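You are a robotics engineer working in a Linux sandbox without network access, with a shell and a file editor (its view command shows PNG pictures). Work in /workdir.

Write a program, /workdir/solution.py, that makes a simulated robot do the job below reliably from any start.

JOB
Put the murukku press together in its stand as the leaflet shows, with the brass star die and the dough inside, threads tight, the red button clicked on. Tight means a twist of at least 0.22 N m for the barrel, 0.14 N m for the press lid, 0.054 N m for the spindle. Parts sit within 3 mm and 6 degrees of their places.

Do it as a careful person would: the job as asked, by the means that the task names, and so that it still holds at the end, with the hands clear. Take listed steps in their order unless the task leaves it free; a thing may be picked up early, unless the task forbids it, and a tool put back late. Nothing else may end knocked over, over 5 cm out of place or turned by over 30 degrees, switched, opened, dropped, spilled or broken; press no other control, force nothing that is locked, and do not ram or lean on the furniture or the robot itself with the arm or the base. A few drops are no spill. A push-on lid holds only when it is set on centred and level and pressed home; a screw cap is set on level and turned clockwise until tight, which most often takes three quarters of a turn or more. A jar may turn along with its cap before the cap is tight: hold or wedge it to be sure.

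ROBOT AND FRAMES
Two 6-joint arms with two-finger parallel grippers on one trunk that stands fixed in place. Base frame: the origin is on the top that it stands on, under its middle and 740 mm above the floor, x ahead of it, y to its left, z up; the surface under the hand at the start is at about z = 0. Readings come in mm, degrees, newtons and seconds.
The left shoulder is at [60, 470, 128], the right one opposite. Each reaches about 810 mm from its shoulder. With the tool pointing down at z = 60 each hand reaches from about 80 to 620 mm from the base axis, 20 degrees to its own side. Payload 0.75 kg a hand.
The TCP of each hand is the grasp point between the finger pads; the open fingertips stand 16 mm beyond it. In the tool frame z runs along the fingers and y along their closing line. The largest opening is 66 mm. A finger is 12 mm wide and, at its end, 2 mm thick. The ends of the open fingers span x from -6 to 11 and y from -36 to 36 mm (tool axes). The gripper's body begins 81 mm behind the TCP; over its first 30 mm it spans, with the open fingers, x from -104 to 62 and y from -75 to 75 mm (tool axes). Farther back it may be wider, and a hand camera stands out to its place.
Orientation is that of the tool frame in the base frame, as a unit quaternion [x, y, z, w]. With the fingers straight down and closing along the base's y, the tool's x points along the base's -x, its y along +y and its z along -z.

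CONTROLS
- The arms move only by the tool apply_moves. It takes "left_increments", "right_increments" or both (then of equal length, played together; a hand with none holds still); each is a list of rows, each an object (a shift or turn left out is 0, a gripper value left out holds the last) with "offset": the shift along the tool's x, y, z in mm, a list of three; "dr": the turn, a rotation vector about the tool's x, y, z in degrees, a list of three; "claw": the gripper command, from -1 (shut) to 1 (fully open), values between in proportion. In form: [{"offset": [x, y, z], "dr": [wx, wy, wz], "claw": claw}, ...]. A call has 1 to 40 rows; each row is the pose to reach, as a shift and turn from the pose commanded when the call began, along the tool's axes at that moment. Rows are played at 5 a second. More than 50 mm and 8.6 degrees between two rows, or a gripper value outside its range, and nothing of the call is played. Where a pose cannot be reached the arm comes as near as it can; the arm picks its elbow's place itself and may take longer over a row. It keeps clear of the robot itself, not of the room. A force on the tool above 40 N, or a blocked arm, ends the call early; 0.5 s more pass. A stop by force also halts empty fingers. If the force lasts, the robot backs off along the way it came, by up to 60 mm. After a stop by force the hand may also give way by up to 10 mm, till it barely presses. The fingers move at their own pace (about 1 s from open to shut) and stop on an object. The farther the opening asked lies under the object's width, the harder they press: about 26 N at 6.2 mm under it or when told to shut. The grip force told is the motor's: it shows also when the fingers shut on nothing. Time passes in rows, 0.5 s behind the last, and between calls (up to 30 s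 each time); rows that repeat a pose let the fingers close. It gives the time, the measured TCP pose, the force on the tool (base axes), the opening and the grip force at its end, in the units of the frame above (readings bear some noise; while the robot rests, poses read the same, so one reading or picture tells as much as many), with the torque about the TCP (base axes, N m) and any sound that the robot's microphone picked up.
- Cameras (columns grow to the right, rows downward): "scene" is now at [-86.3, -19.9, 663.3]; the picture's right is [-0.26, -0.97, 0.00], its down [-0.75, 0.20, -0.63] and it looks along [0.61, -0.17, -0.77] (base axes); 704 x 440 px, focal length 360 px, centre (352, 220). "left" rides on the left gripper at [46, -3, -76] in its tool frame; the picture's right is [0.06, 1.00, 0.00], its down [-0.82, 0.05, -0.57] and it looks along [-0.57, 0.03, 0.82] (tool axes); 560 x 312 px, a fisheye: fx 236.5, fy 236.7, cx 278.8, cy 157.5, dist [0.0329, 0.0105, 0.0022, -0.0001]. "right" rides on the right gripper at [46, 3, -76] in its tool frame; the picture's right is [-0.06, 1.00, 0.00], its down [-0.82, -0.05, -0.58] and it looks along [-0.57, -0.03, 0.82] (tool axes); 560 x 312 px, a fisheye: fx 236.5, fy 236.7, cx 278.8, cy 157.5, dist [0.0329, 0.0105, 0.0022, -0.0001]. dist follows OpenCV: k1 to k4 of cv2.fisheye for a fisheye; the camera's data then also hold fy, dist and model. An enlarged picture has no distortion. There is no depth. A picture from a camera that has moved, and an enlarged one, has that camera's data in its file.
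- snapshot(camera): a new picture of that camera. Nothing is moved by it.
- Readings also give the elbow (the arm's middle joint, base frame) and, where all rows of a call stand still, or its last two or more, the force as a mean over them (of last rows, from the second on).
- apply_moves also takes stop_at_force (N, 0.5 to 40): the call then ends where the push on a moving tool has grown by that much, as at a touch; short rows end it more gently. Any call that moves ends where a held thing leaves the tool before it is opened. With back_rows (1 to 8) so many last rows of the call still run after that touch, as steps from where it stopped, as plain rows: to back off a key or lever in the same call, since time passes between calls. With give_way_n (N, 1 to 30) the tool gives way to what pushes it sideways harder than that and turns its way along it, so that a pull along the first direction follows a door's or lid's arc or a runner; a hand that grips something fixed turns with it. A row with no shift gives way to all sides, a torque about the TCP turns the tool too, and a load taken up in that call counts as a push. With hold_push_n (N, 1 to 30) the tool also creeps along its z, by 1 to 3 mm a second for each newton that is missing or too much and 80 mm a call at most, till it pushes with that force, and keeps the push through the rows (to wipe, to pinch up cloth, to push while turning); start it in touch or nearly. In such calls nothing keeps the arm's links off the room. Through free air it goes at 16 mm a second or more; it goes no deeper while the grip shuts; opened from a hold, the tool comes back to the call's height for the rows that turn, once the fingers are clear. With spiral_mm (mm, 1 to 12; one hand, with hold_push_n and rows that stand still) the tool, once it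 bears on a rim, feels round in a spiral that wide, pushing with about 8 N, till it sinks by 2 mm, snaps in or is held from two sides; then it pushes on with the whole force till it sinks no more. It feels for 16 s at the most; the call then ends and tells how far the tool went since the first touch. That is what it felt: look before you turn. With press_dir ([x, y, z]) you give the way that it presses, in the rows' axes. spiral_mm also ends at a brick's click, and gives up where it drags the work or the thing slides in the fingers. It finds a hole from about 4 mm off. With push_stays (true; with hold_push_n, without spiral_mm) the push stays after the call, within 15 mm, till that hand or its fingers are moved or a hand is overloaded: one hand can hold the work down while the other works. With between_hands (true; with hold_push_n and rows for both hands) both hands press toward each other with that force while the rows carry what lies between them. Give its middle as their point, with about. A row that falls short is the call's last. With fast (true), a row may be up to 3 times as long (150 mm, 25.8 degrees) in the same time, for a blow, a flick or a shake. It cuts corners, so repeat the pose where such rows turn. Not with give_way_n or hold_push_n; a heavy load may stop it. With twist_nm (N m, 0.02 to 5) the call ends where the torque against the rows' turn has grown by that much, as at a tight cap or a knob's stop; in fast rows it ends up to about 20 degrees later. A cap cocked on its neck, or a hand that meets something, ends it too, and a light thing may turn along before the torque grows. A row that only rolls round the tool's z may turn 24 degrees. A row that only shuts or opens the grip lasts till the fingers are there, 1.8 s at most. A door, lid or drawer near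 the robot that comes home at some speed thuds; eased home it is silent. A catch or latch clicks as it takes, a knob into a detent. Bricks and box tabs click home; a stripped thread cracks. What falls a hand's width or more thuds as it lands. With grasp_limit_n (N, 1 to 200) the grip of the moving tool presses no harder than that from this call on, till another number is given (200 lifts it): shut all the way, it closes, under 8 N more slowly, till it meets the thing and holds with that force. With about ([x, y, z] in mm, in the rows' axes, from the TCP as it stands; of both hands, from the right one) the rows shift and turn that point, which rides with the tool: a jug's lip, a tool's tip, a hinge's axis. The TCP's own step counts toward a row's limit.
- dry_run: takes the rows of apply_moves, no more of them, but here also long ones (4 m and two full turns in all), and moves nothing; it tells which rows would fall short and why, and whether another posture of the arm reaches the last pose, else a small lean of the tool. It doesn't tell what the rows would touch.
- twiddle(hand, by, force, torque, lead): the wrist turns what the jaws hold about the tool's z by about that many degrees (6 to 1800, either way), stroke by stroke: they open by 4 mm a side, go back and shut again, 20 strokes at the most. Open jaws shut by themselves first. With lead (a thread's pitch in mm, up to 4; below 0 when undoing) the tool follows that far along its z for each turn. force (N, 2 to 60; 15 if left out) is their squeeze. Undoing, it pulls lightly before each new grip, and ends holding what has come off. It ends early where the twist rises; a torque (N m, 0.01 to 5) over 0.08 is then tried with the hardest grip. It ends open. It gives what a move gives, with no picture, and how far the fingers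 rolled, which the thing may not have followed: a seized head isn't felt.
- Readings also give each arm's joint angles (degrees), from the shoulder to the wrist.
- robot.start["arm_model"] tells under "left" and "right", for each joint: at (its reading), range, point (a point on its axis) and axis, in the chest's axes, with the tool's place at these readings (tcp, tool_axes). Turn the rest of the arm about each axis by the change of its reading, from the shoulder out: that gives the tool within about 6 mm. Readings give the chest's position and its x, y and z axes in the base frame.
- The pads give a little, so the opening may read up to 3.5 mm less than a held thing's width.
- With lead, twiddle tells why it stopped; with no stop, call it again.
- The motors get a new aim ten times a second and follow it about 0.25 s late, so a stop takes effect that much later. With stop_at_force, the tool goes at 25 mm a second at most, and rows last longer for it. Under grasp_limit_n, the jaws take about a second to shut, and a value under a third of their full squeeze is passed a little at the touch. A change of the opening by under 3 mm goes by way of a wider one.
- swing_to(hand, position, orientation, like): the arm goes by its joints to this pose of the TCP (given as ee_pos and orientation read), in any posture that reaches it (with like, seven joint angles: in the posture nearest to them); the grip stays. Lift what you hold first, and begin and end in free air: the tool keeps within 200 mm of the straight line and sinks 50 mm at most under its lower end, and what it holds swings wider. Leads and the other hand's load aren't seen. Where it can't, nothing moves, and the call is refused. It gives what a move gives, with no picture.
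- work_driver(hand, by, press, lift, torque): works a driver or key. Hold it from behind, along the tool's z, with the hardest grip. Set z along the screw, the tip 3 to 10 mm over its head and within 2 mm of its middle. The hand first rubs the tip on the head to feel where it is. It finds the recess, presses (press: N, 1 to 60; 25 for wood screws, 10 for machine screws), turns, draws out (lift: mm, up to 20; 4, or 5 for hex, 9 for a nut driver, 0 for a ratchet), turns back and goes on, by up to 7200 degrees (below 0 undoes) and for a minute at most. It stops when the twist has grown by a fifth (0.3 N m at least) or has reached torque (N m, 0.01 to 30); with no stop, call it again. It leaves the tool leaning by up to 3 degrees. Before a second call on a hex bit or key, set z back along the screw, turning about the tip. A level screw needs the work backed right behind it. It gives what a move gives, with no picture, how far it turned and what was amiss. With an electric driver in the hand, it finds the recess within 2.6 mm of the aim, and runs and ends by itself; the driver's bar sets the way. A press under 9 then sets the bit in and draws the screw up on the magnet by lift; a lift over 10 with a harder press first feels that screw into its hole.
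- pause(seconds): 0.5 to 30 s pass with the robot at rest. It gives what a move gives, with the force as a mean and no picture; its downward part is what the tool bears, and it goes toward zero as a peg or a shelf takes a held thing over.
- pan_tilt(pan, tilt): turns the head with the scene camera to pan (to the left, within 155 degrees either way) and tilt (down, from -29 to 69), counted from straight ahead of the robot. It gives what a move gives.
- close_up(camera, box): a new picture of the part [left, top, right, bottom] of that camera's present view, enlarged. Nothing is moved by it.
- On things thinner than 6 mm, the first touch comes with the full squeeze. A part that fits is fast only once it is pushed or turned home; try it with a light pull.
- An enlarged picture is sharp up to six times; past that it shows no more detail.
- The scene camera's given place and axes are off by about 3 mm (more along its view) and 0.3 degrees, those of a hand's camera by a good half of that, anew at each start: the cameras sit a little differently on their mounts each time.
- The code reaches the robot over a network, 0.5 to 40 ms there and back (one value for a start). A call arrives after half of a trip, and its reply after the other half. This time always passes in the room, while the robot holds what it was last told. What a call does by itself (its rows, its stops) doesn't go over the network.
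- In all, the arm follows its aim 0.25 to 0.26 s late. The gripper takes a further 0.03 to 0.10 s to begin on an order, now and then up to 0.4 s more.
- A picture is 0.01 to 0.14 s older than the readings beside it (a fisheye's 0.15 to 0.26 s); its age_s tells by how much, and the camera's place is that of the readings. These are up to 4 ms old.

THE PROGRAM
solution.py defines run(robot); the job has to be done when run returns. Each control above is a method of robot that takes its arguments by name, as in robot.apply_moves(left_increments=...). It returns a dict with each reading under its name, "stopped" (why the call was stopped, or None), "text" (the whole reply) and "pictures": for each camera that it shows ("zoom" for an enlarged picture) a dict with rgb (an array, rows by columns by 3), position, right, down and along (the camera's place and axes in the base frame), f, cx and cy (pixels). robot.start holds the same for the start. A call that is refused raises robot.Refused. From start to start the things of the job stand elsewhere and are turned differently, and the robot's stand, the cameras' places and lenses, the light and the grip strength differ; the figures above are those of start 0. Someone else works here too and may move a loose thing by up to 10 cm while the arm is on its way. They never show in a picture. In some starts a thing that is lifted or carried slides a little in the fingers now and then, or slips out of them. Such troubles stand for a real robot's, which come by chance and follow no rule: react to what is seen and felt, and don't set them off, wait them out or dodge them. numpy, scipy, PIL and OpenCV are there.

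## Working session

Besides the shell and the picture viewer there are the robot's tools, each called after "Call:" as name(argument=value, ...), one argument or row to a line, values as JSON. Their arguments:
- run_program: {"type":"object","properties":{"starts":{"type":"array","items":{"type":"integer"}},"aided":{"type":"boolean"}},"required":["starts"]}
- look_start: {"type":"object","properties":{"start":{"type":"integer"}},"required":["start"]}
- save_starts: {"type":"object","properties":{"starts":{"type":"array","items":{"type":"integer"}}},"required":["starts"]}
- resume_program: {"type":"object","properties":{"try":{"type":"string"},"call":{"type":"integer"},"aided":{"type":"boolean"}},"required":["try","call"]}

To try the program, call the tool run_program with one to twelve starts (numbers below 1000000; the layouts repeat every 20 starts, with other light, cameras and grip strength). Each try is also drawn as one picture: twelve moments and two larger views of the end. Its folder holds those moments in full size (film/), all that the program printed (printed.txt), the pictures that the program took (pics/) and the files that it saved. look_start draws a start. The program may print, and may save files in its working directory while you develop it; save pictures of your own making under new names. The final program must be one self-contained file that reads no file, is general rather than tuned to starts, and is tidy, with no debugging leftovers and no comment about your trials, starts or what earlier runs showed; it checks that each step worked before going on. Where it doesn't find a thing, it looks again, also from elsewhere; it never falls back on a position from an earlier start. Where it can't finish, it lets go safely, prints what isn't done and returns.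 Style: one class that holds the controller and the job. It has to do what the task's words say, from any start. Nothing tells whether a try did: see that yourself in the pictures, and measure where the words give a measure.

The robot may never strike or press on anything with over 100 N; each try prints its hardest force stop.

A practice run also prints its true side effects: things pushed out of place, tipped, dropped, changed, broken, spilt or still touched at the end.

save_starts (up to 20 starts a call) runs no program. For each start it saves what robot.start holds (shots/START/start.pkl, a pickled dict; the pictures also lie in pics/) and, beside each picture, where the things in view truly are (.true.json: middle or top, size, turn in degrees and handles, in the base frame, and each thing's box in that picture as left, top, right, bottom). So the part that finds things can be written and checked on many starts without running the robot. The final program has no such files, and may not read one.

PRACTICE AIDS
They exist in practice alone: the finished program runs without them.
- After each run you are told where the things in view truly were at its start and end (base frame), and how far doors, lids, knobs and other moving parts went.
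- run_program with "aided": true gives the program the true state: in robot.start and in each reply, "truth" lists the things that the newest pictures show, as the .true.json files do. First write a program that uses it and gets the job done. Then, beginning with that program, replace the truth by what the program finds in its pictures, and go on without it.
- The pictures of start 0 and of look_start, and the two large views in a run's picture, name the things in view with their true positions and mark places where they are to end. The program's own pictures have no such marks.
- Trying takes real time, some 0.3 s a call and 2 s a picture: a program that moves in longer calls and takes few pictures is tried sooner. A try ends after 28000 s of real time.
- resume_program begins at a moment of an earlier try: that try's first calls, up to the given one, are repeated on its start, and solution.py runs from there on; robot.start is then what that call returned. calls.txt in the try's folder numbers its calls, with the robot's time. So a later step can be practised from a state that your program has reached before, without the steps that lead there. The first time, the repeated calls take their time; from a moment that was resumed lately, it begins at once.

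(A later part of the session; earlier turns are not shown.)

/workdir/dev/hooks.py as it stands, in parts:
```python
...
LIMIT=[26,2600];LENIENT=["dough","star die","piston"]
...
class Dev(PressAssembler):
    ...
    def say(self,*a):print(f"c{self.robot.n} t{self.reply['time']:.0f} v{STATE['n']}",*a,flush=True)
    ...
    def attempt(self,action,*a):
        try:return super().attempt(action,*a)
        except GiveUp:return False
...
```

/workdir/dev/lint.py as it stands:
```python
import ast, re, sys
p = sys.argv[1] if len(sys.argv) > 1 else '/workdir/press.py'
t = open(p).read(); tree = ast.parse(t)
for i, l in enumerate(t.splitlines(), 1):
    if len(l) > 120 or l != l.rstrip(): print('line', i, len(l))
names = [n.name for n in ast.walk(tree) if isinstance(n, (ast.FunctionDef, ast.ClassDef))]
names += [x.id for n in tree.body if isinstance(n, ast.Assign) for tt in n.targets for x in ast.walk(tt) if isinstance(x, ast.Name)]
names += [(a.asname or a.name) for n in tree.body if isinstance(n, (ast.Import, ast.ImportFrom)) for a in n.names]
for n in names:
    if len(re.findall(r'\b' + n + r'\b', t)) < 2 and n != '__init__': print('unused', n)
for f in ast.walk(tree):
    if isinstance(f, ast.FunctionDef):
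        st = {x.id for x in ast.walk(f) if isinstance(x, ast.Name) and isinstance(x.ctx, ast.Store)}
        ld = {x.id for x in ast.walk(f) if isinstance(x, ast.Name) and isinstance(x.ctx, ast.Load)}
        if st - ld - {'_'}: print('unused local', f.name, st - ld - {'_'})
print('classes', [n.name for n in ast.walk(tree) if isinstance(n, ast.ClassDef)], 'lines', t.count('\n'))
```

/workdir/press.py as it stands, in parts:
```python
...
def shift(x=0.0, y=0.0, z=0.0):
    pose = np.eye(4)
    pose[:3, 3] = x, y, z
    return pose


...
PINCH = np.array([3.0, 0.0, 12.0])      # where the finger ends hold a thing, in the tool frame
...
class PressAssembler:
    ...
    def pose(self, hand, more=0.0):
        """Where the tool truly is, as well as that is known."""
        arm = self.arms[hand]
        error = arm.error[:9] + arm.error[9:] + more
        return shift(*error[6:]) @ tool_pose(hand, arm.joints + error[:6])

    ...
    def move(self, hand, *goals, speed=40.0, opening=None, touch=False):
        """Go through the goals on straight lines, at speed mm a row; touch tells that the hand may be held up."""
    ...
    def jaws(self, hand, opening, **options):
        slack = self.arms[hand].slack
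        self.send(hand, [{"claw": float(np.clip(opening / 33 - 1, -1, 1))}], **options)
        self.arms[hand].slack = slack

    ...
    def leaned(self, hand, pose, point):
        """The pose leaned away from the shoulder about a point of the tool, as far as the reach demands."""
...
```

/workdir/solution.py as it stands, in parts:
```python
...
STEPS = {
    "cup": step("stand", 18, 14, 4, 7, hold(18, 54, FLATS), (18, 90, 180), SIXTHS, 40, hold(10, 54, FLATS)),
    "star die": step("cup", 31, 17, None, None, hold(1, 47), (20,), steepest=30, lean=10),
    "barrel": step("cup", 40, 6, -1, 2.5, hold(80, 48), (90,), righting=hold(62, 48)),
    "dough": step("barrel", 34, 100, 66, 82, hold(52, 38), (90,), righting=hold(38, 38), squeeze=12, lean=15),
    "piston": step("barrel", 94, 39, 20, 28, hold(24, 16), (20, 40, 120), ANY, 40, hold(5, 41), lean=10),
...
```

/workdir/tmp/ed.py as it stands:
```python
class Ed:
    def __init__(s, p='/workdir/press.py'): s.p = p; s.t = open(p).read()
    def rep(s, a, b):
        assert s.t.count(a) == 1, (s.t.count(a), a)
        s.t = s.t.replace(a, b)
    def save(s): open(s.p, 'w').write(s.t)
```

```bash
cd /workdir && sed -n 1380,1772p press.py
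```

```text
    # ------------------------------------------------------------ handling

    def park(self, hand):
        arm = self.arms[hand]
        if not arm.parked:
            self.travel(hand, shift(300, -480 * SIDE[hand], 240) @ pointing(0, 10), opening=None if arm.held else 66)
            arm.parked = True

    def clear_for(self, hand):
        self.park(next(other for other in SIDE if other != hand))

    def nearer_hand(self):
        return min(SIDE, key=lambda hand: np.linalg.norm(self.things["stand"][:3, 3] - shoulder(hand)))

    def take(self, name, plan):
        """Pick a part up, going by sight."""
        hand, arm, was = plan.hand, self.arms[plan.hand], self.things[name]
        site = carry(inv(plan.grip), PINCH)

        def grasp(back):
            change = self.things[name] @ inv(was)
            tool = (change if tilt_of(change) > 6 else turn(2, yaw_of(change))) @ was @ inv(plan.grip)
            tool = shift(*carry(self.things[name], site) - carry(tool, PINCH)) @ tool
            return self.off_floor(tool, self.gape(plan.width), 0.3, 3.5) @ shift(0, 0, -back)

        between_fingers = carry(plan.grip, SKINS[name])
        depth = PINCH[2] - between_fingers[np.abs(between_fingers[:, 0] - PINCH[0]) < 25, 2].min()
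        self.clear_for(hand)
        self.travel(hand, grasp(depth + 45), opening=self.gape(plan.width))
        if not self.sighted(hand, name, 3):
            self.look_round(hand, name, was)
            raise RuntimeError(f"the {name} is not where it was")
        if name == "button" and self.reversed_end(hand, name):
            raise RuntimeError("the button lies the other way round")
        if self.clearance(hand, grasp(0), arm.opening, self.obstacles(but=name)) < -2:
            raise RuntimeError(f"the {name} needs another grip")
        self.move(hand, grasp(depth + 14), speed=15)
        self.look(hand, name, loose=1.5 * (tilt_of(was) > 3), wide=False)
        for _ in range(5):
            self.move(hand, grasp(0), speed=8)
            self.look(hand, name, wide=False)
            if np.abs(carry(inv(self.pose(hand)) @ grasp(0), PINCH) - PINCH).max() < 1.6:
                break
        if depth < 0:
            self.bear(hand, 2)
        self.jaws(hand, 0, grasp_limit_n=STEPS[name].squeeze)
        if not -4.5 < arm.opening - plan.width < 2.5:
            raise RuntimeError(f"the fingers missed the {name}")
        self.taken_from[name] = self.things.pop(name)
        arm.held, arm.width, arm.grip = name, arm.opening, inv(self.pose(hand)) @ self.taken_from[name]
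        arm.grip = shift(0, -carry(arm.grip, site)[1], 0) @ arm.grip
        self.move(hand, self.leaned(hand, shift(0, 0, 35) @ self.pose(hand), PINCH), speed=12)

    def bring(self, hand, place, onto):
        """Carry the held part to a little over a place, and see how it lies in the fingers."""
        tool = place @ inv(self.arms[hand].grip)
        self.travel(hand, self.raised(hand, tool, tool[2, 3] + 22))
        self.look(hand, onto, slid=2)

    def held_miss(self, hand, onto, goal):
        """How far the held part's foot is seen to lie beside and above the goal."""
        self.look(hand, onto, wide=onto is None)
        miss = (self.pose(hand) @ self.arms[hand].grip - goal)[:3, 3]
        return np.hypot(*miss[:2]), miss[2]

    def aim(self, hand, onto, goal, within=1.2, tries=3):
        """Bring the held part to the goal by sight; tells whether it got there."""
        arm = self.arms[hand]
        for _ in range(tries):
            self.move(hand, goal @ inv(arm.grip), speed=8)
            self.settle(hand, goal @ inv(arm.grip), arm.grip[:3, 3], within=0.7 * within, tries=5)
            beside, above = self.held_miss(hand, onto, goal)
            if beside < within and abs(above) < 2.5:
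                return True
        return False

    def feed(self, hand, onto, place, hover, down, sunk, within=2.0):
        """Lower the held part into an opening, and try again from above while it lands on the rim."""
        arm = self.arms[hand]
        for _ in range(16):
            self.aim(hand, onto, shift(0, 0, hover) @ place, tries=2)
            self.move(hand, shift(0, 0, down) @ place @ inv(arm.grip), speed=max(3, (hover - down) / 6), touch=True)
            if down < 5:
                self.bear(hand, 2)
            beside, above = self.held_miss(hand, onto, place)
            if arm.held in self.fast or (above < sunk and beside < within):
                return
        raise RuntimeError(f"the {arm.held} does not go into the {onto}")

    def let_go(self, hand, lands=None):
        """Open the fingers and draw back; a held part is taken to land at that height.

        Fingers that do not open are braced inside something, and would lift it: they are eased off it first.
        """
        arm = self.arms[hand]
        if (np.abs(arm.slack) > MOST_SLACK + 0.05).any():
            self.bear(hand, 0)
        if arm.held:
            pose = self.things[arm.held] = self.pose(hand) @ arm.grip
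            pose[2, 3] = pose[2, 3] if lands is None else lands
            del self.taken_from[arm.held]
        arm.held, opening = None, min(arm.opening + 15, 66)
        self.jaws(hand, opening)
        if arm.opening < opening - 5:
            self.jaws(hand, arm.opening - 7)
        self.move(hand, self.leaned(hand, self.pose(hand) @ shift(0, 0, -45), PINCH), speed=12)

    def set_aside(self, hand, place=None):
        """Stand the held part up on the board or in its holder; one that is held by its foot is put back."""
        arm = self.arms[hand]
        name = arm.held
        if place is None and tilt_of(arm.grip) < 105:
            place = self.taken_from[name]
        elif place is None:
            places = self.places_aside(name)
            _, k = self.cheapest(hand, name, [(place @ inv(arm.grip), place) for place in places], arm.opening + 14)
            place = places[k or 0]
        if name == "spindle":
            self.bring(hand, place, "holder")
            self.feed(hand, "holder", shift(0, 0, -28) @ place, 28, 10, 18, 3.0)
        else:
            self.bring(hand, place, None)
            self.move(hand, shift(0, 0, 5) @ place @ inv(arm.grip), speed=8)
            self.look(hand)
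            self.move(hand, shift(0, 0, -2) @ place @ inv(arm.grip), speed=3, touch=True)
            self.bear(hand, 2)
        self.let_go(hand, BOARD_TOP if name == "spindle" else place[2, 3])
        self.look(hand, name, loose=3)

    def turn_barrel_over(self):
        """Take the barrel out and lay it down with its top toward the stand, so that this end is tried next."""
        lying = [place @ shift(0, 47.5, 24) @ turn(0, 90) for place in self.places_aside("barrel")[::2]]
        places = [place @ turn(2, spin) for place in lying for spin in ANY
                  if (place - self.things["stand"])[:3, 3] @ place[:3, 2] < -80]
        plan = self.plan_carry("barrel", self.things["barrel"], places, STEPS["barrel"].righting, range(-60, 61, 10))
        if plan.cost == np.inf:
            raise RuntimeError("there is no way to turn the barrel over")
        self.take("barrel", plan)
        self.set_aside(plan.hand, plan.place)

    # ------------------------------------------------------------ the steps

    def put_in(self, name):
        """Carry a part to its place in the press and leave it there; returns the hand that did."""
        how = STEPS[name]
        for _ in range(3):
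            plan, direct = self.plan_bringing(name)
            self.take(name, plan)
            if direct:
                break
            self.set_aside(plan.hand, plan.place)
        else:
            raise RuntimeError(f"the {name} does not get within reach")
        hand, place = plan.hand, shift(0, 0, -how.hover) @ plan.place
        self.bring(hand, plan.place, how.onto)
        if name == "spindle":
            place = self.thread_start(hand, place)
        if name == "star die":
            self.hold_over_cup(hand, plan.place)
        else:
            self.feed(hand, how.onto, place, how.hover, how.down, how.sunk, 3.5 if name in ("dough", "piston") else 2.0)
        if name == "spindle":
            self.start_thread(hand, place)
        elif name == "crank":
            self.seat_crank(hand, place)
        elif name == "button":
            self.click_button(hand, place)
        self.let_go(hand, place[2, 3])
        return hand

    def hold_over_cup(self, hand, place):
        """Hold the die in the middle of the cup's mouth, with the fingertips just clear of the rim."""
        arm = self.arms[hand]
        tips = carry(place @ inv(arm.grip), fingers(arm.opening)[0].corners[:4])[:, 2].min()
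        rim = self.things["cup"][2, 3] + 24
        if not self.aim(hand, "cup", shift(0, 0, max(rim + 2 - tips, -3)) @ place, 1.0, 8):
            raise RuntimeError("the die does not come to lie over the cup")

    def thread_start(self, hand, place):
        """The spindle's place, turned back so that the first turn from there lies best within the arm's reach."""
        def elbow(start):
            return min(self.reading(hand, start @ turn(2, -angle) @ inv(self.arms[hand].grip))[2]
                       for angle in (0, FIRST_TURN))

        return max((place @ turn(2, FIRST_TURN / 2 + more) for more in range(-16, 17, 4)), key=elbow)

    def start_thread(self, hand, place):
        """Turn the spindle in, bearing down on it, so that it stands by itself."""
        arm = self.arms[hand]
        now = self.pose(hand) @ arm.grip
        foot = shift(*place[:2, 3], now[2, 3])
        steps = [self.reading(hand, foot @ turn(2, yaw_of(now) - angle) @ inv(arm.grip))
                 for angle in np.linspace(0, FIRST_TURN, 30)]
        self.fast.add("spindle")
        self.play(hand, [self.leaning(hand, joints, 2) for joints in steps[:1] + [
            joints for joints in steps if joints[2] > JOINT_LOW[2] - 4]], touch=True)
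        self.bear(hand, 2)

    def seat_crank(self, hand, place):
        """Let the crank sink slowly onto the spindle's hexagon, circling and rocking a little, and push it home."""
        arm = self.arms[hand]
        for tried in range(16):
            self.aim(hand, "spindle", shift(0, 0, 15) @ place, 1.0, 2)
            radius, rock = 0.7 + 0.2 * (tried % 4), 3 + 2 * (tried // 4)
            goals = [shift(radius * np.cos(k), radius * np.sin(k), 14 - k / 6) @ place
                     @ turn(2, rock * np.sin(0.37 * k)) for k in range(36)]
            self.play(hand, [self.reading(hand, goal @ inv(arm.grip)) for goal in goals], touch=True)
            self.bear(hand, 2)
            beside, above = self.held_miss(hand, "spindle", place)
            if beside < 3 and above < 9.5:
                self.move(hand, place @ inv(arm.grip), speed=3, touch=True)
                for force in (3, 5, 7):
                    self.bear(hand, force)
                    if self.held_miss(hand, "spindle", place)[1] < 2:
                        return
        raise RuntimeError("the crank does not go onto the hexagon")

    def click_button(self, hand, place):
        """Press the button down on its pin till it clicks."""
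        for force in (3, 5, 7, 9, 11, 13, 15):
            if "button" in self.fast:
                return
            self.bear(hand, force)
        if self.held_miss(hand, "spindle", place)[1] > 1.5:
            raise RuntimeError("the button does not click on")

    def over(self, hand, name, roll, back=0.0):
        """The tool's pose for turning a threaded part, upright as far as the reach allows."""
        how = THREADS[name]
        point = self.things[name][:3, 3] + (how.height + back) * UP
        outward = np.degrees(np.arctan2(*(point - shoulder(hand))[1::-1]))
        tool = shift(*point) @ pointing(outward, 0) @ shift(0, 0, -how.depth)
        return self.leaned(hand, tool, how.depth * UP) @ turn(2, roll)

    def screw(self, name):
        """Screw a part down stroke by stroke till it is tight; returns the hand that did."""
        how, hand = THREADS[name], self.nearer_hand()
        clear = SKINS[name][:, 2].max() - how.height - how.depth + 32
        self.things[name] = self.seat(name)
        self.clear_for(hand)
        self.travel(hand, self.over(hand, name, 0, clear), opening=how.opening)
        self.look(hand, name)
        self.move(hand, self.over(hand, name, 0, clear / 2), speed=10)
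        self.look(hand, name, wide=False)
        self.move(hand, self.over(hand, name, 0), speed=8)
        twists = [0.0]
        for _ in range(int(1.5 * how.travel / how.pitch) + 6):
            self.roll(hand, -150 - self.rolled(hand))
            for _ in range(4):
                self.look(hand, name, wide=False)
                if self.settle(hand, self.over(hand, name, -150), how.depth * UP, 1.6, 3.0, 0):
                    break
                self.settle(hand, self.over(hand, name, -150), how.depth * UP, 0.9, 2.5, 4)
            self.jaws(hand, 0, grasp_limit_n=200)
            self.fast.add(name)
            twists.append(self.stroke(hand, name, twists[-1] > RUN_HOME))
            self.jaws(hand, how.opening)
            slips = min(sum(twist > RUN_HOME for twist in twists[:-1]), 3)
            tight = twists[-1] > how.tight - 0.02 * slips
            if tight:
                self.turned[name] = 360 * how.travel / how.pitch
            self.things[name] = self.seat(name)
            if tight:
                break
        self.move(hand, self.over(hand, name, self.rolled(hand), clear), speed=10)
        self.roll(hand, -self.rolled(hand))
        if not tight:
            self.turned[name] = 0.0
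            self.things[name] = self.seat(name) @ shift(0, 0, -how.travel / 2)
            if self.sighted(hand, name, 4):
                sunk = -self.miss(name)[2]
                if sunk < 2 or (name == "barrel" and self.guessed):
                    self.fast.discard(name)
                else:
                    self.turned[name] = 360 * sunk / how.pitch
            raise RuntimeError(f"the {name} does not get tight")
        print(f"The {name} is tight: the wrist reads {twists[-1]:.2f} N m, its own friction included.")
        return hand

    def stroke(self, hand, name, home):
        """Turn the gripped part on till it runs home, then add twist by small steps; returns the most twist read.

        The steps end where the hand wanders, as it does when the fingers slip round.
        """
        how, arm, start, twist = THREADS[name], self.arms[hand], self.rolled(hand), 0.0
        if arm.opening < 10:
            raise RuntimeError(f"the fingers missed the {name}")
        if home or self.roll(hand, 140 - start, 8.0, twist_nm=how.stop):
            before = self.pose(hand)
            for _ in range(20):
                self.send(hand, [{"dr": [0, 0, 0.8]}] * 3)
                twist = max(twist, -tool_pose(hand, arm.joints)[:3, 2] @ self.reply[hand + "_torque"])
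                if twist > how.tight or np.hypot(*(self.pose(hand) - before)[:2, 3]) > 3:
                    break
        self.turned[name] += self.rolled(hand) - start
        return twist

    def miss(self, name):
        """How far the middle of a part, as last seen, lies off its place in the press."""
        middle = SKINS[name].mean(0) * [0, 0, 1]
        return carry(self.things[name], middle) - carry(self.seat(name), middle)

    def sits(self, name):
        miss = self.miss(name)
        return np.hypot(*miss[:2]) < 3.5 and -8 < miss[2] < 3.5 and tilt_of(self.things[name]) < STEPS[name].lean

    def seat(self, name):
        """Where a part should be by now, going by how far it has been screwed down."""
        how = THREADS.get(name)
        return self.rest(name) @ shift(0, 0, -min(how.pitch * self.turned[name] / 360, how.travel) if how else 0)

    def seated(self, name):
        """The pose of a part in its place, turned as it was last seen."""
        return self.seat(name) @ turn(2, yaw_of(inv(self.seat(name)) @ self.things[name]))

    def check(self, hand, name):
        """See that a part sits in its place, at need with a second look from farther off."""
        expected = self.seated(name)
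        for again in (False, True):
            self.things[name] = expected
            if again:
                self.move(hand, self.leaned(hand, shift(0, 0, 25) @ self.pose(hand) @ shift(-20), PINCH), speed=12)
            if self.sighted(hand, name, 2) and self.sits(name):
                return
        raise RuntimeError(f"the {name} does not sit right")

    def fit(self, name):
        """Do the leaflet's step for one part."""
        if name not in self.things:
            self.search(name)
        if np.hypot(*self.miss(name)[:2]) > 25:
            self.fast.discard(name)
            self.turned[name] = 0.0
        if name not in self.fast and not self.sits(name):
            self.check(self.put_in(name), name)
        if name == "barrel" and self.guessed and name not in self.fast and self.miss(name)[2] < -3.5:
            self.turn_barrel_over()
            raise RuntimeError("the barrel was upside down")
        if name in THREADS:
            hand = self.screw(name)
            self.check(hand, name)
        self.things[name] = self.seated(name)
        if name == "spindle":
            self.find_flats(hand)
        self.built.append(name)

    def recover(self):
        """After a trouble, put down what is still held and get the hands clear."""
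        for hand, arm in self.arms.items():
            if arm.held and arm.held not in self.fast:
                self.move(hand, self.leaned(hand, shift(0, 0, 30) @ self.pose(hand), PINCH), speed=10)
                self.set_aside(hand)
            elif not arm.parked:
                with suppress(RuntimeError):
                    self.let_go(hand)

    def attempt(self, action, *arguments):
        """Do something, over again after each trouble; tells whether it got done."""
            try:
                if tried:
                    self.recover()
                action(*arguments)
                return True
            except (RuntimeError, ValueError, LookupError, self.robot.Refused) as trouble:
                print(trouble)
        return False

    def prepare(self):
        for hand in SIDE:
            self.park(hand)
            self.calibrate_mount(hand)
        self.survey()
        for hand in SIDE:
            self.look(hand)

    def finish(self):
        self.recover()
        for hand in SIDE:
            self.park(hand)

    def run(self):
        if self.attempt(self.prepare):
            for name in STEPS:
                if not self.attempt(self.fit, name):
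                    break
        self.attempt(self.finish)
        left = [name for name in STEPS if name not in self.built]
        print("Not done: " + ", ".join(left) if left else "The press is put together.")


def run(robot):
    PressAssembler(robot).run()
```

```bash
cd /workdir && python - <<'E'
import sys; sys.path.insert(0,'tmp')
from ed import Ed
e=Ed()
e.rep('''        Fingers that do not open are braced inside something, and would lift it: they are eased off it first.
''','''        Fingers that do not open are braced inside something, and would lift it: they are eased off and raised first.
''')
e.rep('''        self.jaws(hand, opening)
        if arm.opening < opening - 5:
            self.jaws(hand, arm.opening - 7)
''','''        for _ in range(4):
            self.jaws(hand, opening)
            if arm.opening > opening - 5:
                break
            self.jaws(hand, arm.opening - 7)
            self.move(hand, self.leaned(hand, shift(0, 0, 12) @ self.pose(hand), PINCH), speed=8)
''')
e.save()
E
python dev/lint.py; cp press.py dev/press_v14.py; cat dev/sol_brace.py; echo ------; cat dev/sol_dev.py; echo -----; cat dev/hooks.py
```

```text
classes ['PressAssembler'] lines 1775
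import sys; sys.path.insert(0,'/workdir/dev')
from hooks import *
class T(Dev):
    def jaws(self,hand,opening,**k):
        super().jaws(hand,opening,**k);self.say('JAWS',round(opening,1),self.arms[hand].opening)
    def run(self):
        STEPS['dough'].down=44
        self.attempt(self.prepare)
        for n in list(STEPS)[:5]:self.say('RESULT',n,self.attempt(self.fit,n))
        self.attempt(self.finish)
def run(robot):T(robot).run()
------
import sys; sys.path.insert(0,'/workdir/dev')
from hooks import *
def run(robot):
    Dev(robot).run()
-----
"""development helpers: overlays, logging, truth"""
import sys,time,pickle,json; sys.path.insert(0,'/workdir')
import numpy as np, cv2, press
from press import *
from PIL import Image
np.set_printoptions(precision=1,suppress=True,linewidth=200)
NAME={'die cup':'cup','dough roll':'dough','press crank':'crank','press lid':'lid','end button':'button','iron stand':'stand','press board':'board'}
def overlay(picture,eye,bodies,screens):
    cam=product(eye);img=picture['rgb'].copy();poses={n:product(c) for n,(s,c) in bodies.items()}
    for k,(n,(s,c)) in enumerate(bodies.items()):
        oth=[(bodies[o][0],poses[o],-.15) for o in bodies if o!=n]+[(a,product(b),m) for a,b,m in screens]
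        P,D=visible_edges(picture,cam,s,poses[n],oth,spacing=6)
        for u in project(picture,cam,P):cv2.circle(img,(int(u[0]*16),int(u[1]*16)),12,(0,255,255) if len(c)>1 else (255,0,255),-1,cv2.LINE_AA,4)
    return img
STATE={'n':0,'save':True,'last':None}
_fit=press.fit_edges
def fit_logged(pictures,eye,bodies,screens,reaches):
    out=_fit(pictures,eye,bodies,screens,reaches);STATE['last']=(pictures,eye,bodies,screens);STATE['met']=out;return out
press.fit_edges=fit_logged
def dump(tag=''):
    pictures,eye,bodies,screens=STATE['last'];STATE['n']+=1
    for k,p in enumerate(pictures):
        Image.fromarray(overlay(p,eye,bodies,screens)).save(f"v{STATE['n']:03d}{'abc'[k]}.jpg",quality=92)
    pickle.dump(([{a:b for a,b in p.items() if isinstance(a,str) and a not in('smooth','colours','tints')} for p in pictures],product(eye),{n:product(c) for n,(s,c) in bodies.items()},[(s,product(c),m) for s,c,m in screens]),open(f"v{STATE['n']:03d}.pkl",'wb'))
    return STATE['n']
def things_from_truth(tr):
    out={}
    for t in tr:
        n=NAME.get(t['name'],t['name']);P=shift(t['centre'][0],t['centre'][1],t['foot_top_z'][0])@turn(2,t['yaw'])
        if n=='crank':P=P@shift(-31.8)
        if n=='leaflet':P=shift(t['centre'][0],t['centre'][1],12)
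        if n=='board':
            P=shift(t['centre'][0]-65,t['centre'][1],12);out['mat']=P@shift(-100,-150);out['holder']=P@shift(20,-250);out['leaflet']=P@shift(233,200)
        out[n]=P
    return out
def fmt(P): return f"[{P[0,3]:.1f} {P[1,3]:.1f} {P[2,3]:.1f}] tilt {np.degrees(P[0,2]):.1f},{np.degrees(P[1,2]):.1f} yaw {yaw_of(P):.0f}"
def sheet(ims,cols,name='tmp/a.png',scale=1):
    ims=[np.array(Image.open(i).convert('RGB')) if isinstance(i,str) else i for i in ims]
    h=max(i.shape[0] for i in ims);w=max(i.shape[1] for i in ims);W=np.zeros((h*-(-len(ims)//cols),w*cols,3),np.uint8)
    for k,i in enumerate(ims):W[k//cols*h:k//cols*h+i.shape[0],k%cols*w:k%cols*w+i.shape[1]]=i
    if scale!=1:W=cv2.resize(W,None,fx=scale,fy=scale,interpolation=cv2.INTER_AREA)
    Image.fromarray(W).save('/workdir/'+name)

import os
LOOKS=sys.stdout
if '/workdir'!=os.getcwd():sys.stdout=open('log.txt','w',buffering=1);LOOKS=open('looks.txt','w')
class GiveUp(BaseException):pass
MOTION=[]
class Counter:
    def __init__(s,robot):s.drop=None;s.r=robot;s.n=0;s.start=robot.start;s.Refused=robot.Refused;s.truth={t['name']:t for t in robot.start.get('truth',[])};s.log=open('replies.txt','w')
    def __getattr__(s,k):
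        f=getattr(s.r,k)
        def g(**kw):
            s.n+=1
            if s.drop and k=='apply_moves' and len(kw.get(s.drop[0]+'_increments',[]))>=4:
                hand,w,name=s.drop;s.drop=None;key=hand+'_increments';rows=[dict(x) for x in kw[key]];n=len(rows);j=int(RNG.uniform(0.1,0.72)*n)
                rows=rows[:j+2];rows[j]['claw']=min((w+8)/33-1,1);r=f(**{key:rows});at=r[hand+'_ee_pos'];s.n+=1;r=dict(f(**{key:[{'claw':-1}]}));r['stopped']='dropped'
                print('INJECTED DROP',name,f'row {j}/{n}',at,flush=True)
            else:r=f(**kw)
            for t in r.get('truth') or []:s.truth[t['name']]=t
            if k in('apply_moves','pause'):MOTION.append((s.n,k,kw,{a:b for a,b in r.items() if a not in('pictures','truth','text')},'short' in r['text'],dict(STATE.get('play') or {})));STATE['play']=None
            if k not in('snapshot','close_up'):print(s.n,k,{a:(len(b) if 'incr' in a else b) for a,b in kw.items()},r['text'],file=s.log,flush=True)
            return r
        return g
import re as _re
START=int((_re.findall(r'start(\d+)',os.getcwd()) or [-1])[0])
RNG=np.random.default_rng(START+1);ALL=list(STEPS)
DROPS=[ALL[(START+k)%9] for k in (0,3,5,7)] if 200<=START<400 else []
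LIMIT=[26,2600];LENIENT=["dough","star die","piston"]
RNAME={v:k for k,v in NAME.items()}
import traceback
class Dev(PressAssembler):
    """logs what the job does"""
    def __init__(self,robot):
        super().__init__(Counter(robot));print('start',START);self.t0=time.process_time()
    def true(self,n):
        t=self.robot.truth.get(RNAME.get(n,n));return f"T{t['centre'][:2]} z{t['foot_top_z']} y{t['yaw']:.0f} t{t['tilt']}" if t else ''
    def say(self,*a):print(f"c{self.robot.n} t{self.reply['time']:.0f} v{STATE['n']}",*a,flush=True)
    def extra(self):
        t=self.reply['text'].split('\n');k=[i for i,l in enumerate(t) if l.startswith('head pan')]
        k=k[0] if k else len(t)
        return ' '.join([l[:70] for l in t[:k] if not l.startswith(('left_','right_','chest','time'))][1:]+[l[:70] for l in t[k+1:]])
    def brief(self,h,tag,*names):
        r=self.reply;arm=self.arms[h]
        self.say(tag,f"F{r[h+'_wrist_force']} Mz{r[h+'_torque'][2]} w{r[h+'_gripper_width']}",fmt(self.pose(h)@arm.grip) if arm.held else fmt(self.pose(h)@shift(*PINCH)@turn(1,180)),self.extra(),*[n+':'+self.true(n) for n in names])
    def look(self,hand,focus=None,*a,**k):
        H0=self.pose(hand);arm=self.arms[hand];held=arm.held
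        try:return super().look(hand,focus,*a,**k)
        finally:
            H0=self.H0;H=self.pose(hand);met=STATE['met'];rest=[(m,c) for n,(m,c) in met.items() if n not in(focus,held)]
            print(f"v{dump()} c{self.robot.n} {hand[0]} {focus} dH {H[:3,3]-H0[:3,3]} {apart(H,H0)[1]:.1f}d",' '.join(f'{n}:{m:.2f}/{c}' for n,(m,c) in met.items() if n in(focus,held)),
              'rest %.2f'%(sum(m*c for m,c in rest)/(1+sum(c for m,c in rest))),('held '+fmt(H@arm.grip) if held else (fmt(self.things[focus]) if focus in self.things else '')),self.true(held or focus),self.calmed,file=LOOKS,flush=True)
    def overview(self):
        p=super().overview();STATE['n']+=1;Image.fromarray(p['rgb']).save(f"v{STATE['n']:03d}s.jpg",quality=90);pickle.dump(p,open(f"v{STATE['n']:03d}s.pkl",'wb'));return p
    def survey(self,*a,**k):
        super().survey(*a,**k);self.say('survey',f'cpu {time.process_time()-self.t0:.0f}','stand',fmt(self.things['stand']),self.true('stand'),*[f"| {n} {fmt(self.things[n]) if tilt_of(self.things[n])>1 else self.things[n][:3,3].round()}" if n in self.things else f'| {n} NONE' for n in STEPS if n not in self.built])
    def plan_bringing(self,name,*a,**k):
        plan,direct=super().plan_bringing(name,*a,**k)
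        self.say('PLAN',name,'direct' if direct else 'RELAY',f'{plan.cost:.2f}',plan.hand,joints_for(plan.hand,plan.place@inv(plan.grip)).round(),'pitch',round(180-tilt_of(plan.grip)));return plan,direct
    def take(self,name,plan):
        super().take(name,plan);self.brief(plan.hand,'took',name)
    def bring(self,hand,place,onto):
        arm=self.arms[hand]
        if arm.held in DROPS:DROPS.remove(arm.held);self.robot.drop=(hand,arm.width,arm.held)
        super().bring(hand,place,onto)
    def held_miss(self,hand,*a,**k):
        r=super().held_miss(hand,*a,**k);print('    miss %.1f %.1f'%r[:2],file=LOOKS);return r
    def feed(self,hand,*a,**k):
        try:super().feed(hand,*a,**k)
        finally:self.brief(hand,'fed',self.arms[hand].held)
    def play(self,hand,steps,opening=None,touch=False):
        a=self.arms[hand];STATE['play']=dict(steps=np.array(steps),touch=touch,slack=a.slack.copy(),held=a.held);super().play(hand,steps,opening,touch)
    def bear(self,hand,force):
        super().bear(hand,force)
        if self.arms[hand].held in('crank','button','spindle'):self.brief(hand,f'  bear {force}')
    def stroke(self,hand,name,home):
        n=self.robot.n;r=super().stroke(hand,name,home);self.brief(hand,f'  stroke {self.turned[name]:.0f} {r:.2f}/{self.robot.n-n}',name);return r
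    def start_thread(self,hand,place):
        a=self.arms[hand].joints.round()
        try:super().start_thread(hand,place)
        finally:self.robot.snapshot(camera=hand);self.say('TWIST',a,self.arms[hand].joints.round(),self.true('spindle'))
    def check(self,hand,name,*a,**k):
        try:super().check(hand,name,*a,**k)
        finally:self.say('CHECK',name,(self.miss(name),round(tilt_of(self.things[name]),1)) if name in self.things else None,self.true(name))
    def let_go(self,hand,lands=None):
        a=self.arms[hand]
        if a.held:
            pts=np.vstack([carry(self.things[n],skin(SHAPES[n],1.5)) for n in self.built if n not in('dough','star die')]);T=self.pose(hand)
            self.say('GAP',a.held,'%.1f'%min((carry(inv(T@shift(0,0,-b)),pts)@s.planes[:,:3].T+s.planes[:,3]).max(1).min() for b in (0,10,20) for w in (0,4,8,15) for s in fingers(round(a.opening)+w)))
        super().let_go(hand,lands)
    def calm(self,hand):
        P=self.pose(hand);n=self.robot.n;super().calm(hand);self.calmed=f'calm{self.robot.n-n}:{apart(P,self.pose(hand))[0]:.1f}';self.H0=self.pose(hand)
    def aim(self,hand,onto,goal,*a,**k):
        print('   aim',file=LOOKS);return super().aim(hand,onto,goal,*a,**k)
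    def fit(self,name):
        try:super().fit(name)
        except Exception as e:
            self.say('TROUBLE',repr(e)[:200],[f'{f.name}:{f.lineno}' for f in traceback.extract_tb(e.__traceback__) if 'press' in f.filename]);raise
    def find_flats(self,hand):
        try:super().find_flats(hand)
        finally:dump();self.say('FLATS','%.2f'%STATE['met'].get('flats',[0])[0],'%.1f'%(yaw_of(self.things['spindle'])%60),self.true('spindle'))
    def look_round(self,hand,name,pose):
        super().look_round(hand,name,pose);self.say('look_round',name,fmt(self.things[name]) if name in self.things else None,self.true(name))
    def attempt(self,action,*a):
        try:return super().attempt(action,*a)
        except GiveUp:return False
    def recover(self):
        self.troubles=getattr(self,'troubles',0)+1
        if (self.troubles>LIMIT[0] or self.reply['time']>LIMIT[1]) and len(self.built)<10:raise GiveUp
        self.say('recover',[(a.held,a.opening) for a in self.arms.values()]);super().recover()
    def run(self):
        try:super().run()
        except BaseException:traceback.print_exc(file=sys.stdout);raise
        finally:pickle.dump(MOTION,open('motion.pkl','wb'));self.say('END cpu %.0f'%(time.process_time()-self.t0))
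def wrap(d,p=360.):return (d+p/2)%p-p/2
```

```bash
cd /workdir; ls runs | tail -30
```

```text
032_start412
032_start413
032_start416
032_start417
032_start427
032_start429
033_start416
033_start417
033_start430
033_start433
033_start436
033_start437
034_start135
034_start136
034_start137
034_start138
034_start139
034_start140
034_start141
034_start142
034_start143
034_start144
034_start145
034_start146
035_start142
035_start442
035_start445
035_start446
035_start449
035_start456
```

```bash
cd /workdir; for s in 142 442 445 446 449 456; do echo == $s; grep -n -A6 "GAP dough" runs/035_start$s/log.txt | cut -c1-170 | head -12; grep END runs/035_start$s/log.txt; tail -1 runs/035_start$s/log.txt | cut -c1-150; done
cat > dev/sol_brace.py <<'E'
import sys; sys.path.insert(0,'/workdir/dev')
from hooks import *
LIMIT[0]=5
class T(Dev):
    def jaws(self,hand,opening,**k):
        super().jaws(hand,opening,**k);self.say('JAWS',round(opening,1),self.arms[hand].opening)
    def run(self):
        STEPS['dough'].down=44
        self.attempt(self.prepare)
        for n in list(STEPS)[:4]:self.say('RESULT',n,self.attempt(self.fit,n))
        self.attempt(self.finish)
def run(robot):T(robot).run()
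E
cp dev/sol_brace.py solution.py
```

```text
== 142
44:c364 t413 v74 GAP dough -1.3
45-c366 t420 v74 JAWS 51.7 37.4
46-c367 t421 v74 JAWS 30.4 36.6
47-c375 t426 v76 CHECK dough None T[387.0, 71.0] z[167.0, 231.0] y-136 t6
48-c375 t426 v76 TROUBLE RuntimeError('the dough does not sit right') ['fit:1714', 'check:1704']
49-the dough does not sit right
50-c375 t426 v76 recover [(None, 63.8), (None, 36.6)]
c1131 t1538 v224 JAWS 45.1 45.3
== 442
60:c278 t344 v52 GAP dough 1.6
61-c279 t345 v52 JAWS 51.6 51.7
62-c284 t348 v53 CHECK dough (array([-1.2, -0. , -0.5]), np.float64(0.8)) T[395.0, 80.0] z[46.0, 106.0] y-132 t0
63-c284 t348 v53 RESULT dough True
64-c284 t348 v53 PLAN piston direct 2.94 left [49. 18. 77.  0. 65. -1.] pitch 20
65-c302 t379 v57 JAWS 0 15.1
66-c303 t380 v57 TROUBLE RuntimeError('the piston has slipped') ['fit:1714', 'put_in:1527', 'take:1431', 'move:748', 'play:774']
c354 t438 v66 JAWS 45.2 45.1
== 445
44:c359 t400 v81 GAP dough -1.1
45-c361 t407 v81 JAWS 51.7 37.2
46-c362 t408 v81 JAWS 30.2 36.7
47-c371 t414 v83 CHECK dough None T[397.0, 77.0] z[167.0, 233.0] y78 t7
48-c371 t414 v83 TROUBLE RuntimeError('the dough does not sit right') ['fit:1714', 'check:1704']
49-the dough does not sit right
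50-c371 t414 v83 recover [(None, 37.1), (None, 66.0)]
c431 t492 v93 JAWS 45.3 45.0
== 446
44:c231 t289 v46 GAP dough -1.3
45-c233 t296 v46 JAWS 51.6 37.4
46-c234 t298 v46 JAWS 30.4 30.7
47-c238 t300 v47 CHECK dough (array([ 1.3,  0.5, -0.5]), np.float64(3.1)) T[396.0, 30.0] z[46.0, 106.0] y-115 t0
48-c238 t300 v47 RESULT dough True
49-c238 t300 v47 PLAN piston direct 2.74 left [53. 36. 46. -1. 88.  3.] pitch 10
50-c250 t325 v50 JAWS 0 15.2
c270 t347 v54 JAWS 45.5 45.5
== 449
47:c431 t482 v90 GAP dough 69.9
48-c433 t484 v90 JAWS 51.7 51.7
49-c438 t487 v91 PLAN dough direct 1.24 left [50. 25. 59.  0. 86. -1.] pitch 10
50-c450 t511 v94 JAWS 0 36.6
51-c451 t512 v94 took F[0.9, 1.5, -5.2] Mz-0.08 w36.6 [233.5 99.4 45.5] tilt -0.3,0.2 yaw 30  dough:T[237.0, 102.0] z[46.0, 107.0] y-130 t1
52-c501 t559 v104 fed F[3.6, -3.1, 9.4] Mz0.01 w36.6 [394.4 77.6 93.8] tilt -1.3,1.7 yaw 60  dough:T[396.0, 80.0] z[96.0, 156.0] y-99 t1
53:c501 t559 v104 GAP dough -1.1
54-c503 t562 v104 JAWS 51.5 51.5
55-c509 t566 v105 CHECK dough (array([ 1.3, -2.2, -4.2]), np.float64(3.3)) T[396.0, 79.0] z[46.0, 106.0] y-91 t0
56-c509 t566 v105 RESULT dough True
57-c509 t566 v105 PLAN piston direct 2.89 left [50. 17. 78.  0. 65. -1.] pitch 20
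58-c521 t581 v108 JAWS 0 15.0
c541 t602 v112 JAWS 44.9 45.3
== 456
44:c260 t318 v51 GAP dough -0.7
45-c262 t320 v51 JAWS 51.6 51.6
46-c267 t323 v52 CHECK dough (array([-1. , -0.3, -1.9]), np.float64(3.2)) T[344.0, 28.0] z[46.0, 106.0] y70 t0
47-c267 t323 v52 RESULT dough True
48-c267 t323 v52 PLAN piston direct 2.83 right [60. 31. 56. -0. 73.  0.] pitch 20
49-c279 t339 v55 JAWS 0 14.9
50-c280 t340 v55 took F[-0.6, -0.6, -6.3] Mz0.07 w14.9 [441.2 -294.3 44.6] tilt -0.3,-0.3 yaw 0  piston:T[439.0, -293.0] z[45.0, 77.0] y85 t0
c300 t362 v59 JAWS 45.2 44.7
```

Call:
run_program(
  starts=[142,445,446],
  aided=true,
)

```text
start 142: the program ran to its end; ended at 369 s after 282 calls; force stops 0; side effects: none; picture: runs/036_start142/film.png
truly, at the start (base frame, mm): die cup middle [200.0, 101.0, 24.0], turned 13.0 degrees; star die middle [425.0, 330.0, 26.0], turned -90.0 degrees; dough roll middle [376.0, -311.0, 42.0], turned -88.0 degrees; piston middle [182.0, -8.0, 23.0], turned -144.0 degrees; press crank middle [438.0, -327.0, 36.0], turned 91.0 degrees; barrel middle [260.0, 329.0, 60.0], turned -172.0 degrees; press lid middle [196.0, -156.0, 26.0], turned 47.0 degrees; spindle middle [415.0, -170.0, 59.0], turned -90.0 degrees; end button middle [314.0, -243.0, 20.0], turned -106.0 degrees; iron stand middle [395.0, 80.0, 26.0], turned -90.0 degrees; press board middle [460.0, 80.0, 19.0], turned -90.0 degrees; ribbon die middle [425.0, 250.0, 26.0], turned -90.0 degrees; leaflet middle [628.0, 280.0, 145.0], turned -90.0 degrees
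truly, at the end (base frame, mm): die cup middle [395.0, 80.0, 42.0], turned 27.0 degrees; star die middle [394.0, 81.0, 44.0], turned -144.0 degrees; dough roll middle [395.0, 78.0, 76.0], turned -124.0 degrees; piston middle [182.0, -8.0, 23.0], turned -145.0 degrees; press crank middle [438.0, -326.0, 36.0], turned 91.0 degrees; barrel middle [395.0, 80.0, 93.0], turned 163.0 degrees; press lid middle [196.0, -156.0, 26.0], turned 47.0 degrees; spindle middle [415.0, -170.0, 59.0], turned -90.0 degrees; end button middle [314.0, -243.0, 20.0], turned -106.0 degrees; sev die middle [425.0, 410.0, 26.0], turned -90.0 degrees; ribbon die middle [425.0, 250.0, 26.0], turned -90.0 degrees; leaflet middle [628.0, 280.0, 145.0], turned -90.0 degrees

start 445: the program ran to its end; ended at 537 s after 487 calls; force stops 0; side effects: press dough is still touched; picture: runs/036_start445/film.png
truly, at the start (base frame, mm): die cup middle [204.0, 14.0, 24.0], turned -179.0 degrees; star die middle [425.0, 330.0, 26.0], turned -90.0 degrees; dough roll middle [222.0, -140.0, 42.0], turned 58.0 degrees; piston middle [472.0, -348.0, 28.0], turned 84.0 degrees; press crank middle [513.0, -133.0, 36.0], turned 71.0 degrees; barrel middle [321.0, 400.0, 60.0], turned 14.0 degrees; press lid middle [525.0, 11.0, 26.0], turned -49.0 degrees; spindle middle [415.0, -170.0, 59.0], turned -90.0 degrees; end button middle [294.0, 14.0, 20.0], turned 63.0 degrees; iron stand middle [395.0, 80.0, 26.0], turned -90.0 degrees; ribbon die middle [425.0, 250.0, 26.0], turned -90.0 degrees; press board middle [460.0, 80.0, 19.0], turned -90.0 degrees; leaflet middle [628.0, 280.0, 145.0], turned -90.0 degrees; sev die middle [425.0, 410.0, 26.0], turned -90.0 degrees
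truly, at the end (base frame, mm): die cup middle [396.0, 82.0, 49.0], turned -147.0 degrees; star die middle [395.0, 81.0, 51.0], turned -120.0 degrees; dough roll middle [398.0, 81.0, 197.0], turned 67.0 degrees; piston middle [472.0, -348.0, 28.0], turned 84.0 degrees; press crank middle [513.0, -133.0, 36.0], turned 71.0 degrees; barrel middle [391.0, 72.0, 99.0], turned -22.0 degrees; press lid middle [525.0, 11.0, 26.0], turned -49.0 degrees; spindle middle [415.0, -170.0, 59.0], turned -90.0 degrees; end button middle [294.0, 14.0, 20.0], turned 63.0 degrees; iron stand middle [395.0, 80.0, 26.0], turned -90.0 degrees; press board middle [460.0, 80.0, 19.0], turned -90.0 degrees; ribbon die middle [425.0, 250.0, 26.0], turned -90.0 degrees; leaflet middle [628.0, 280.0, 145.0], turned -90.0 degrees; sev die middle [425.0, 410.0, 26.0], turned -90.0 degrees

start 446: the program ran to its end; ended at 372 s after 292 calls; force stops 0; side effects: none; picture: runs/036_start446/film.png
truly, at the start (base frame, mm): die cup middle [344.0, 296.0, 24.0], turned -146.0 degrees; star die middle [425.0, 280.0, 26.0], turned -90.0 degrees; dough roll middle [478.0, -129.0, 42.0], turned -131.0 degrees; piston middle [199.0, 23.0, 28.0], turned -176.0 degrees; press crank middle [292.0, -191.0, 36.0], turned -19.0 degrees; barrel middle [227.0, 124.0, 60.0], turned -178.0 degrees; press lid middle [226.0, -49.0, 26.0], turned 159.0 degrees; spindle middle [415.0, -220.0, 59.0], turned -90.0 degrees; end button middle [209.0, -143.0, 20.0], turned -14.0 degrees; iron stand middle [395.0, 30.0, 26.0], turned -90.0 degrees; ribbon die middle [425.0, 200.0, 26.0], turned -90.0 degrees; press board middle [460.0, 30.0, 19.0], turned -90.0 degrees; leaflet middle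 [628.0, 230.0, 145.0], turned -90.0 degrees; sev die middle [425.0, 360.0, 26.0], turned -90.0 degrees
truly, at the end (base frame, mm): die cup middle [395.0, 30.0, 42.0], turned -152.0 degrees; star die middle [394.0, 30.0, 44.0], turned -125.0 degrees; dough roll middle [396.0, 30.0, 76.0], turned -106.0 degrees; piston middle [199.0, 23.0, 28.0], turned -176.0 degrees; press crank middle [292.0, -191.0, 36.0], turned -19.0 degrees; barrel middle [395.0, 30.0, 93.0], turned 166.0 degrees; press lid middle [226.0, -49.0, 26.0], turned 159.0 degrees; spindle middle [415.0, -220.0, 59.0], turned -90.0 degrees; end button middle [209.0, -143.0, 20.0], turned -14.0 degrees; sev die middle [425.0, 360.0, 26.0], turned -90.0 degrees; ribbon die middle [425.0, 200.0, 26.0], turned -90.0 degrees; leaflet middle [628.0, 230.0, 145.0], turned -90.0 degrees
```

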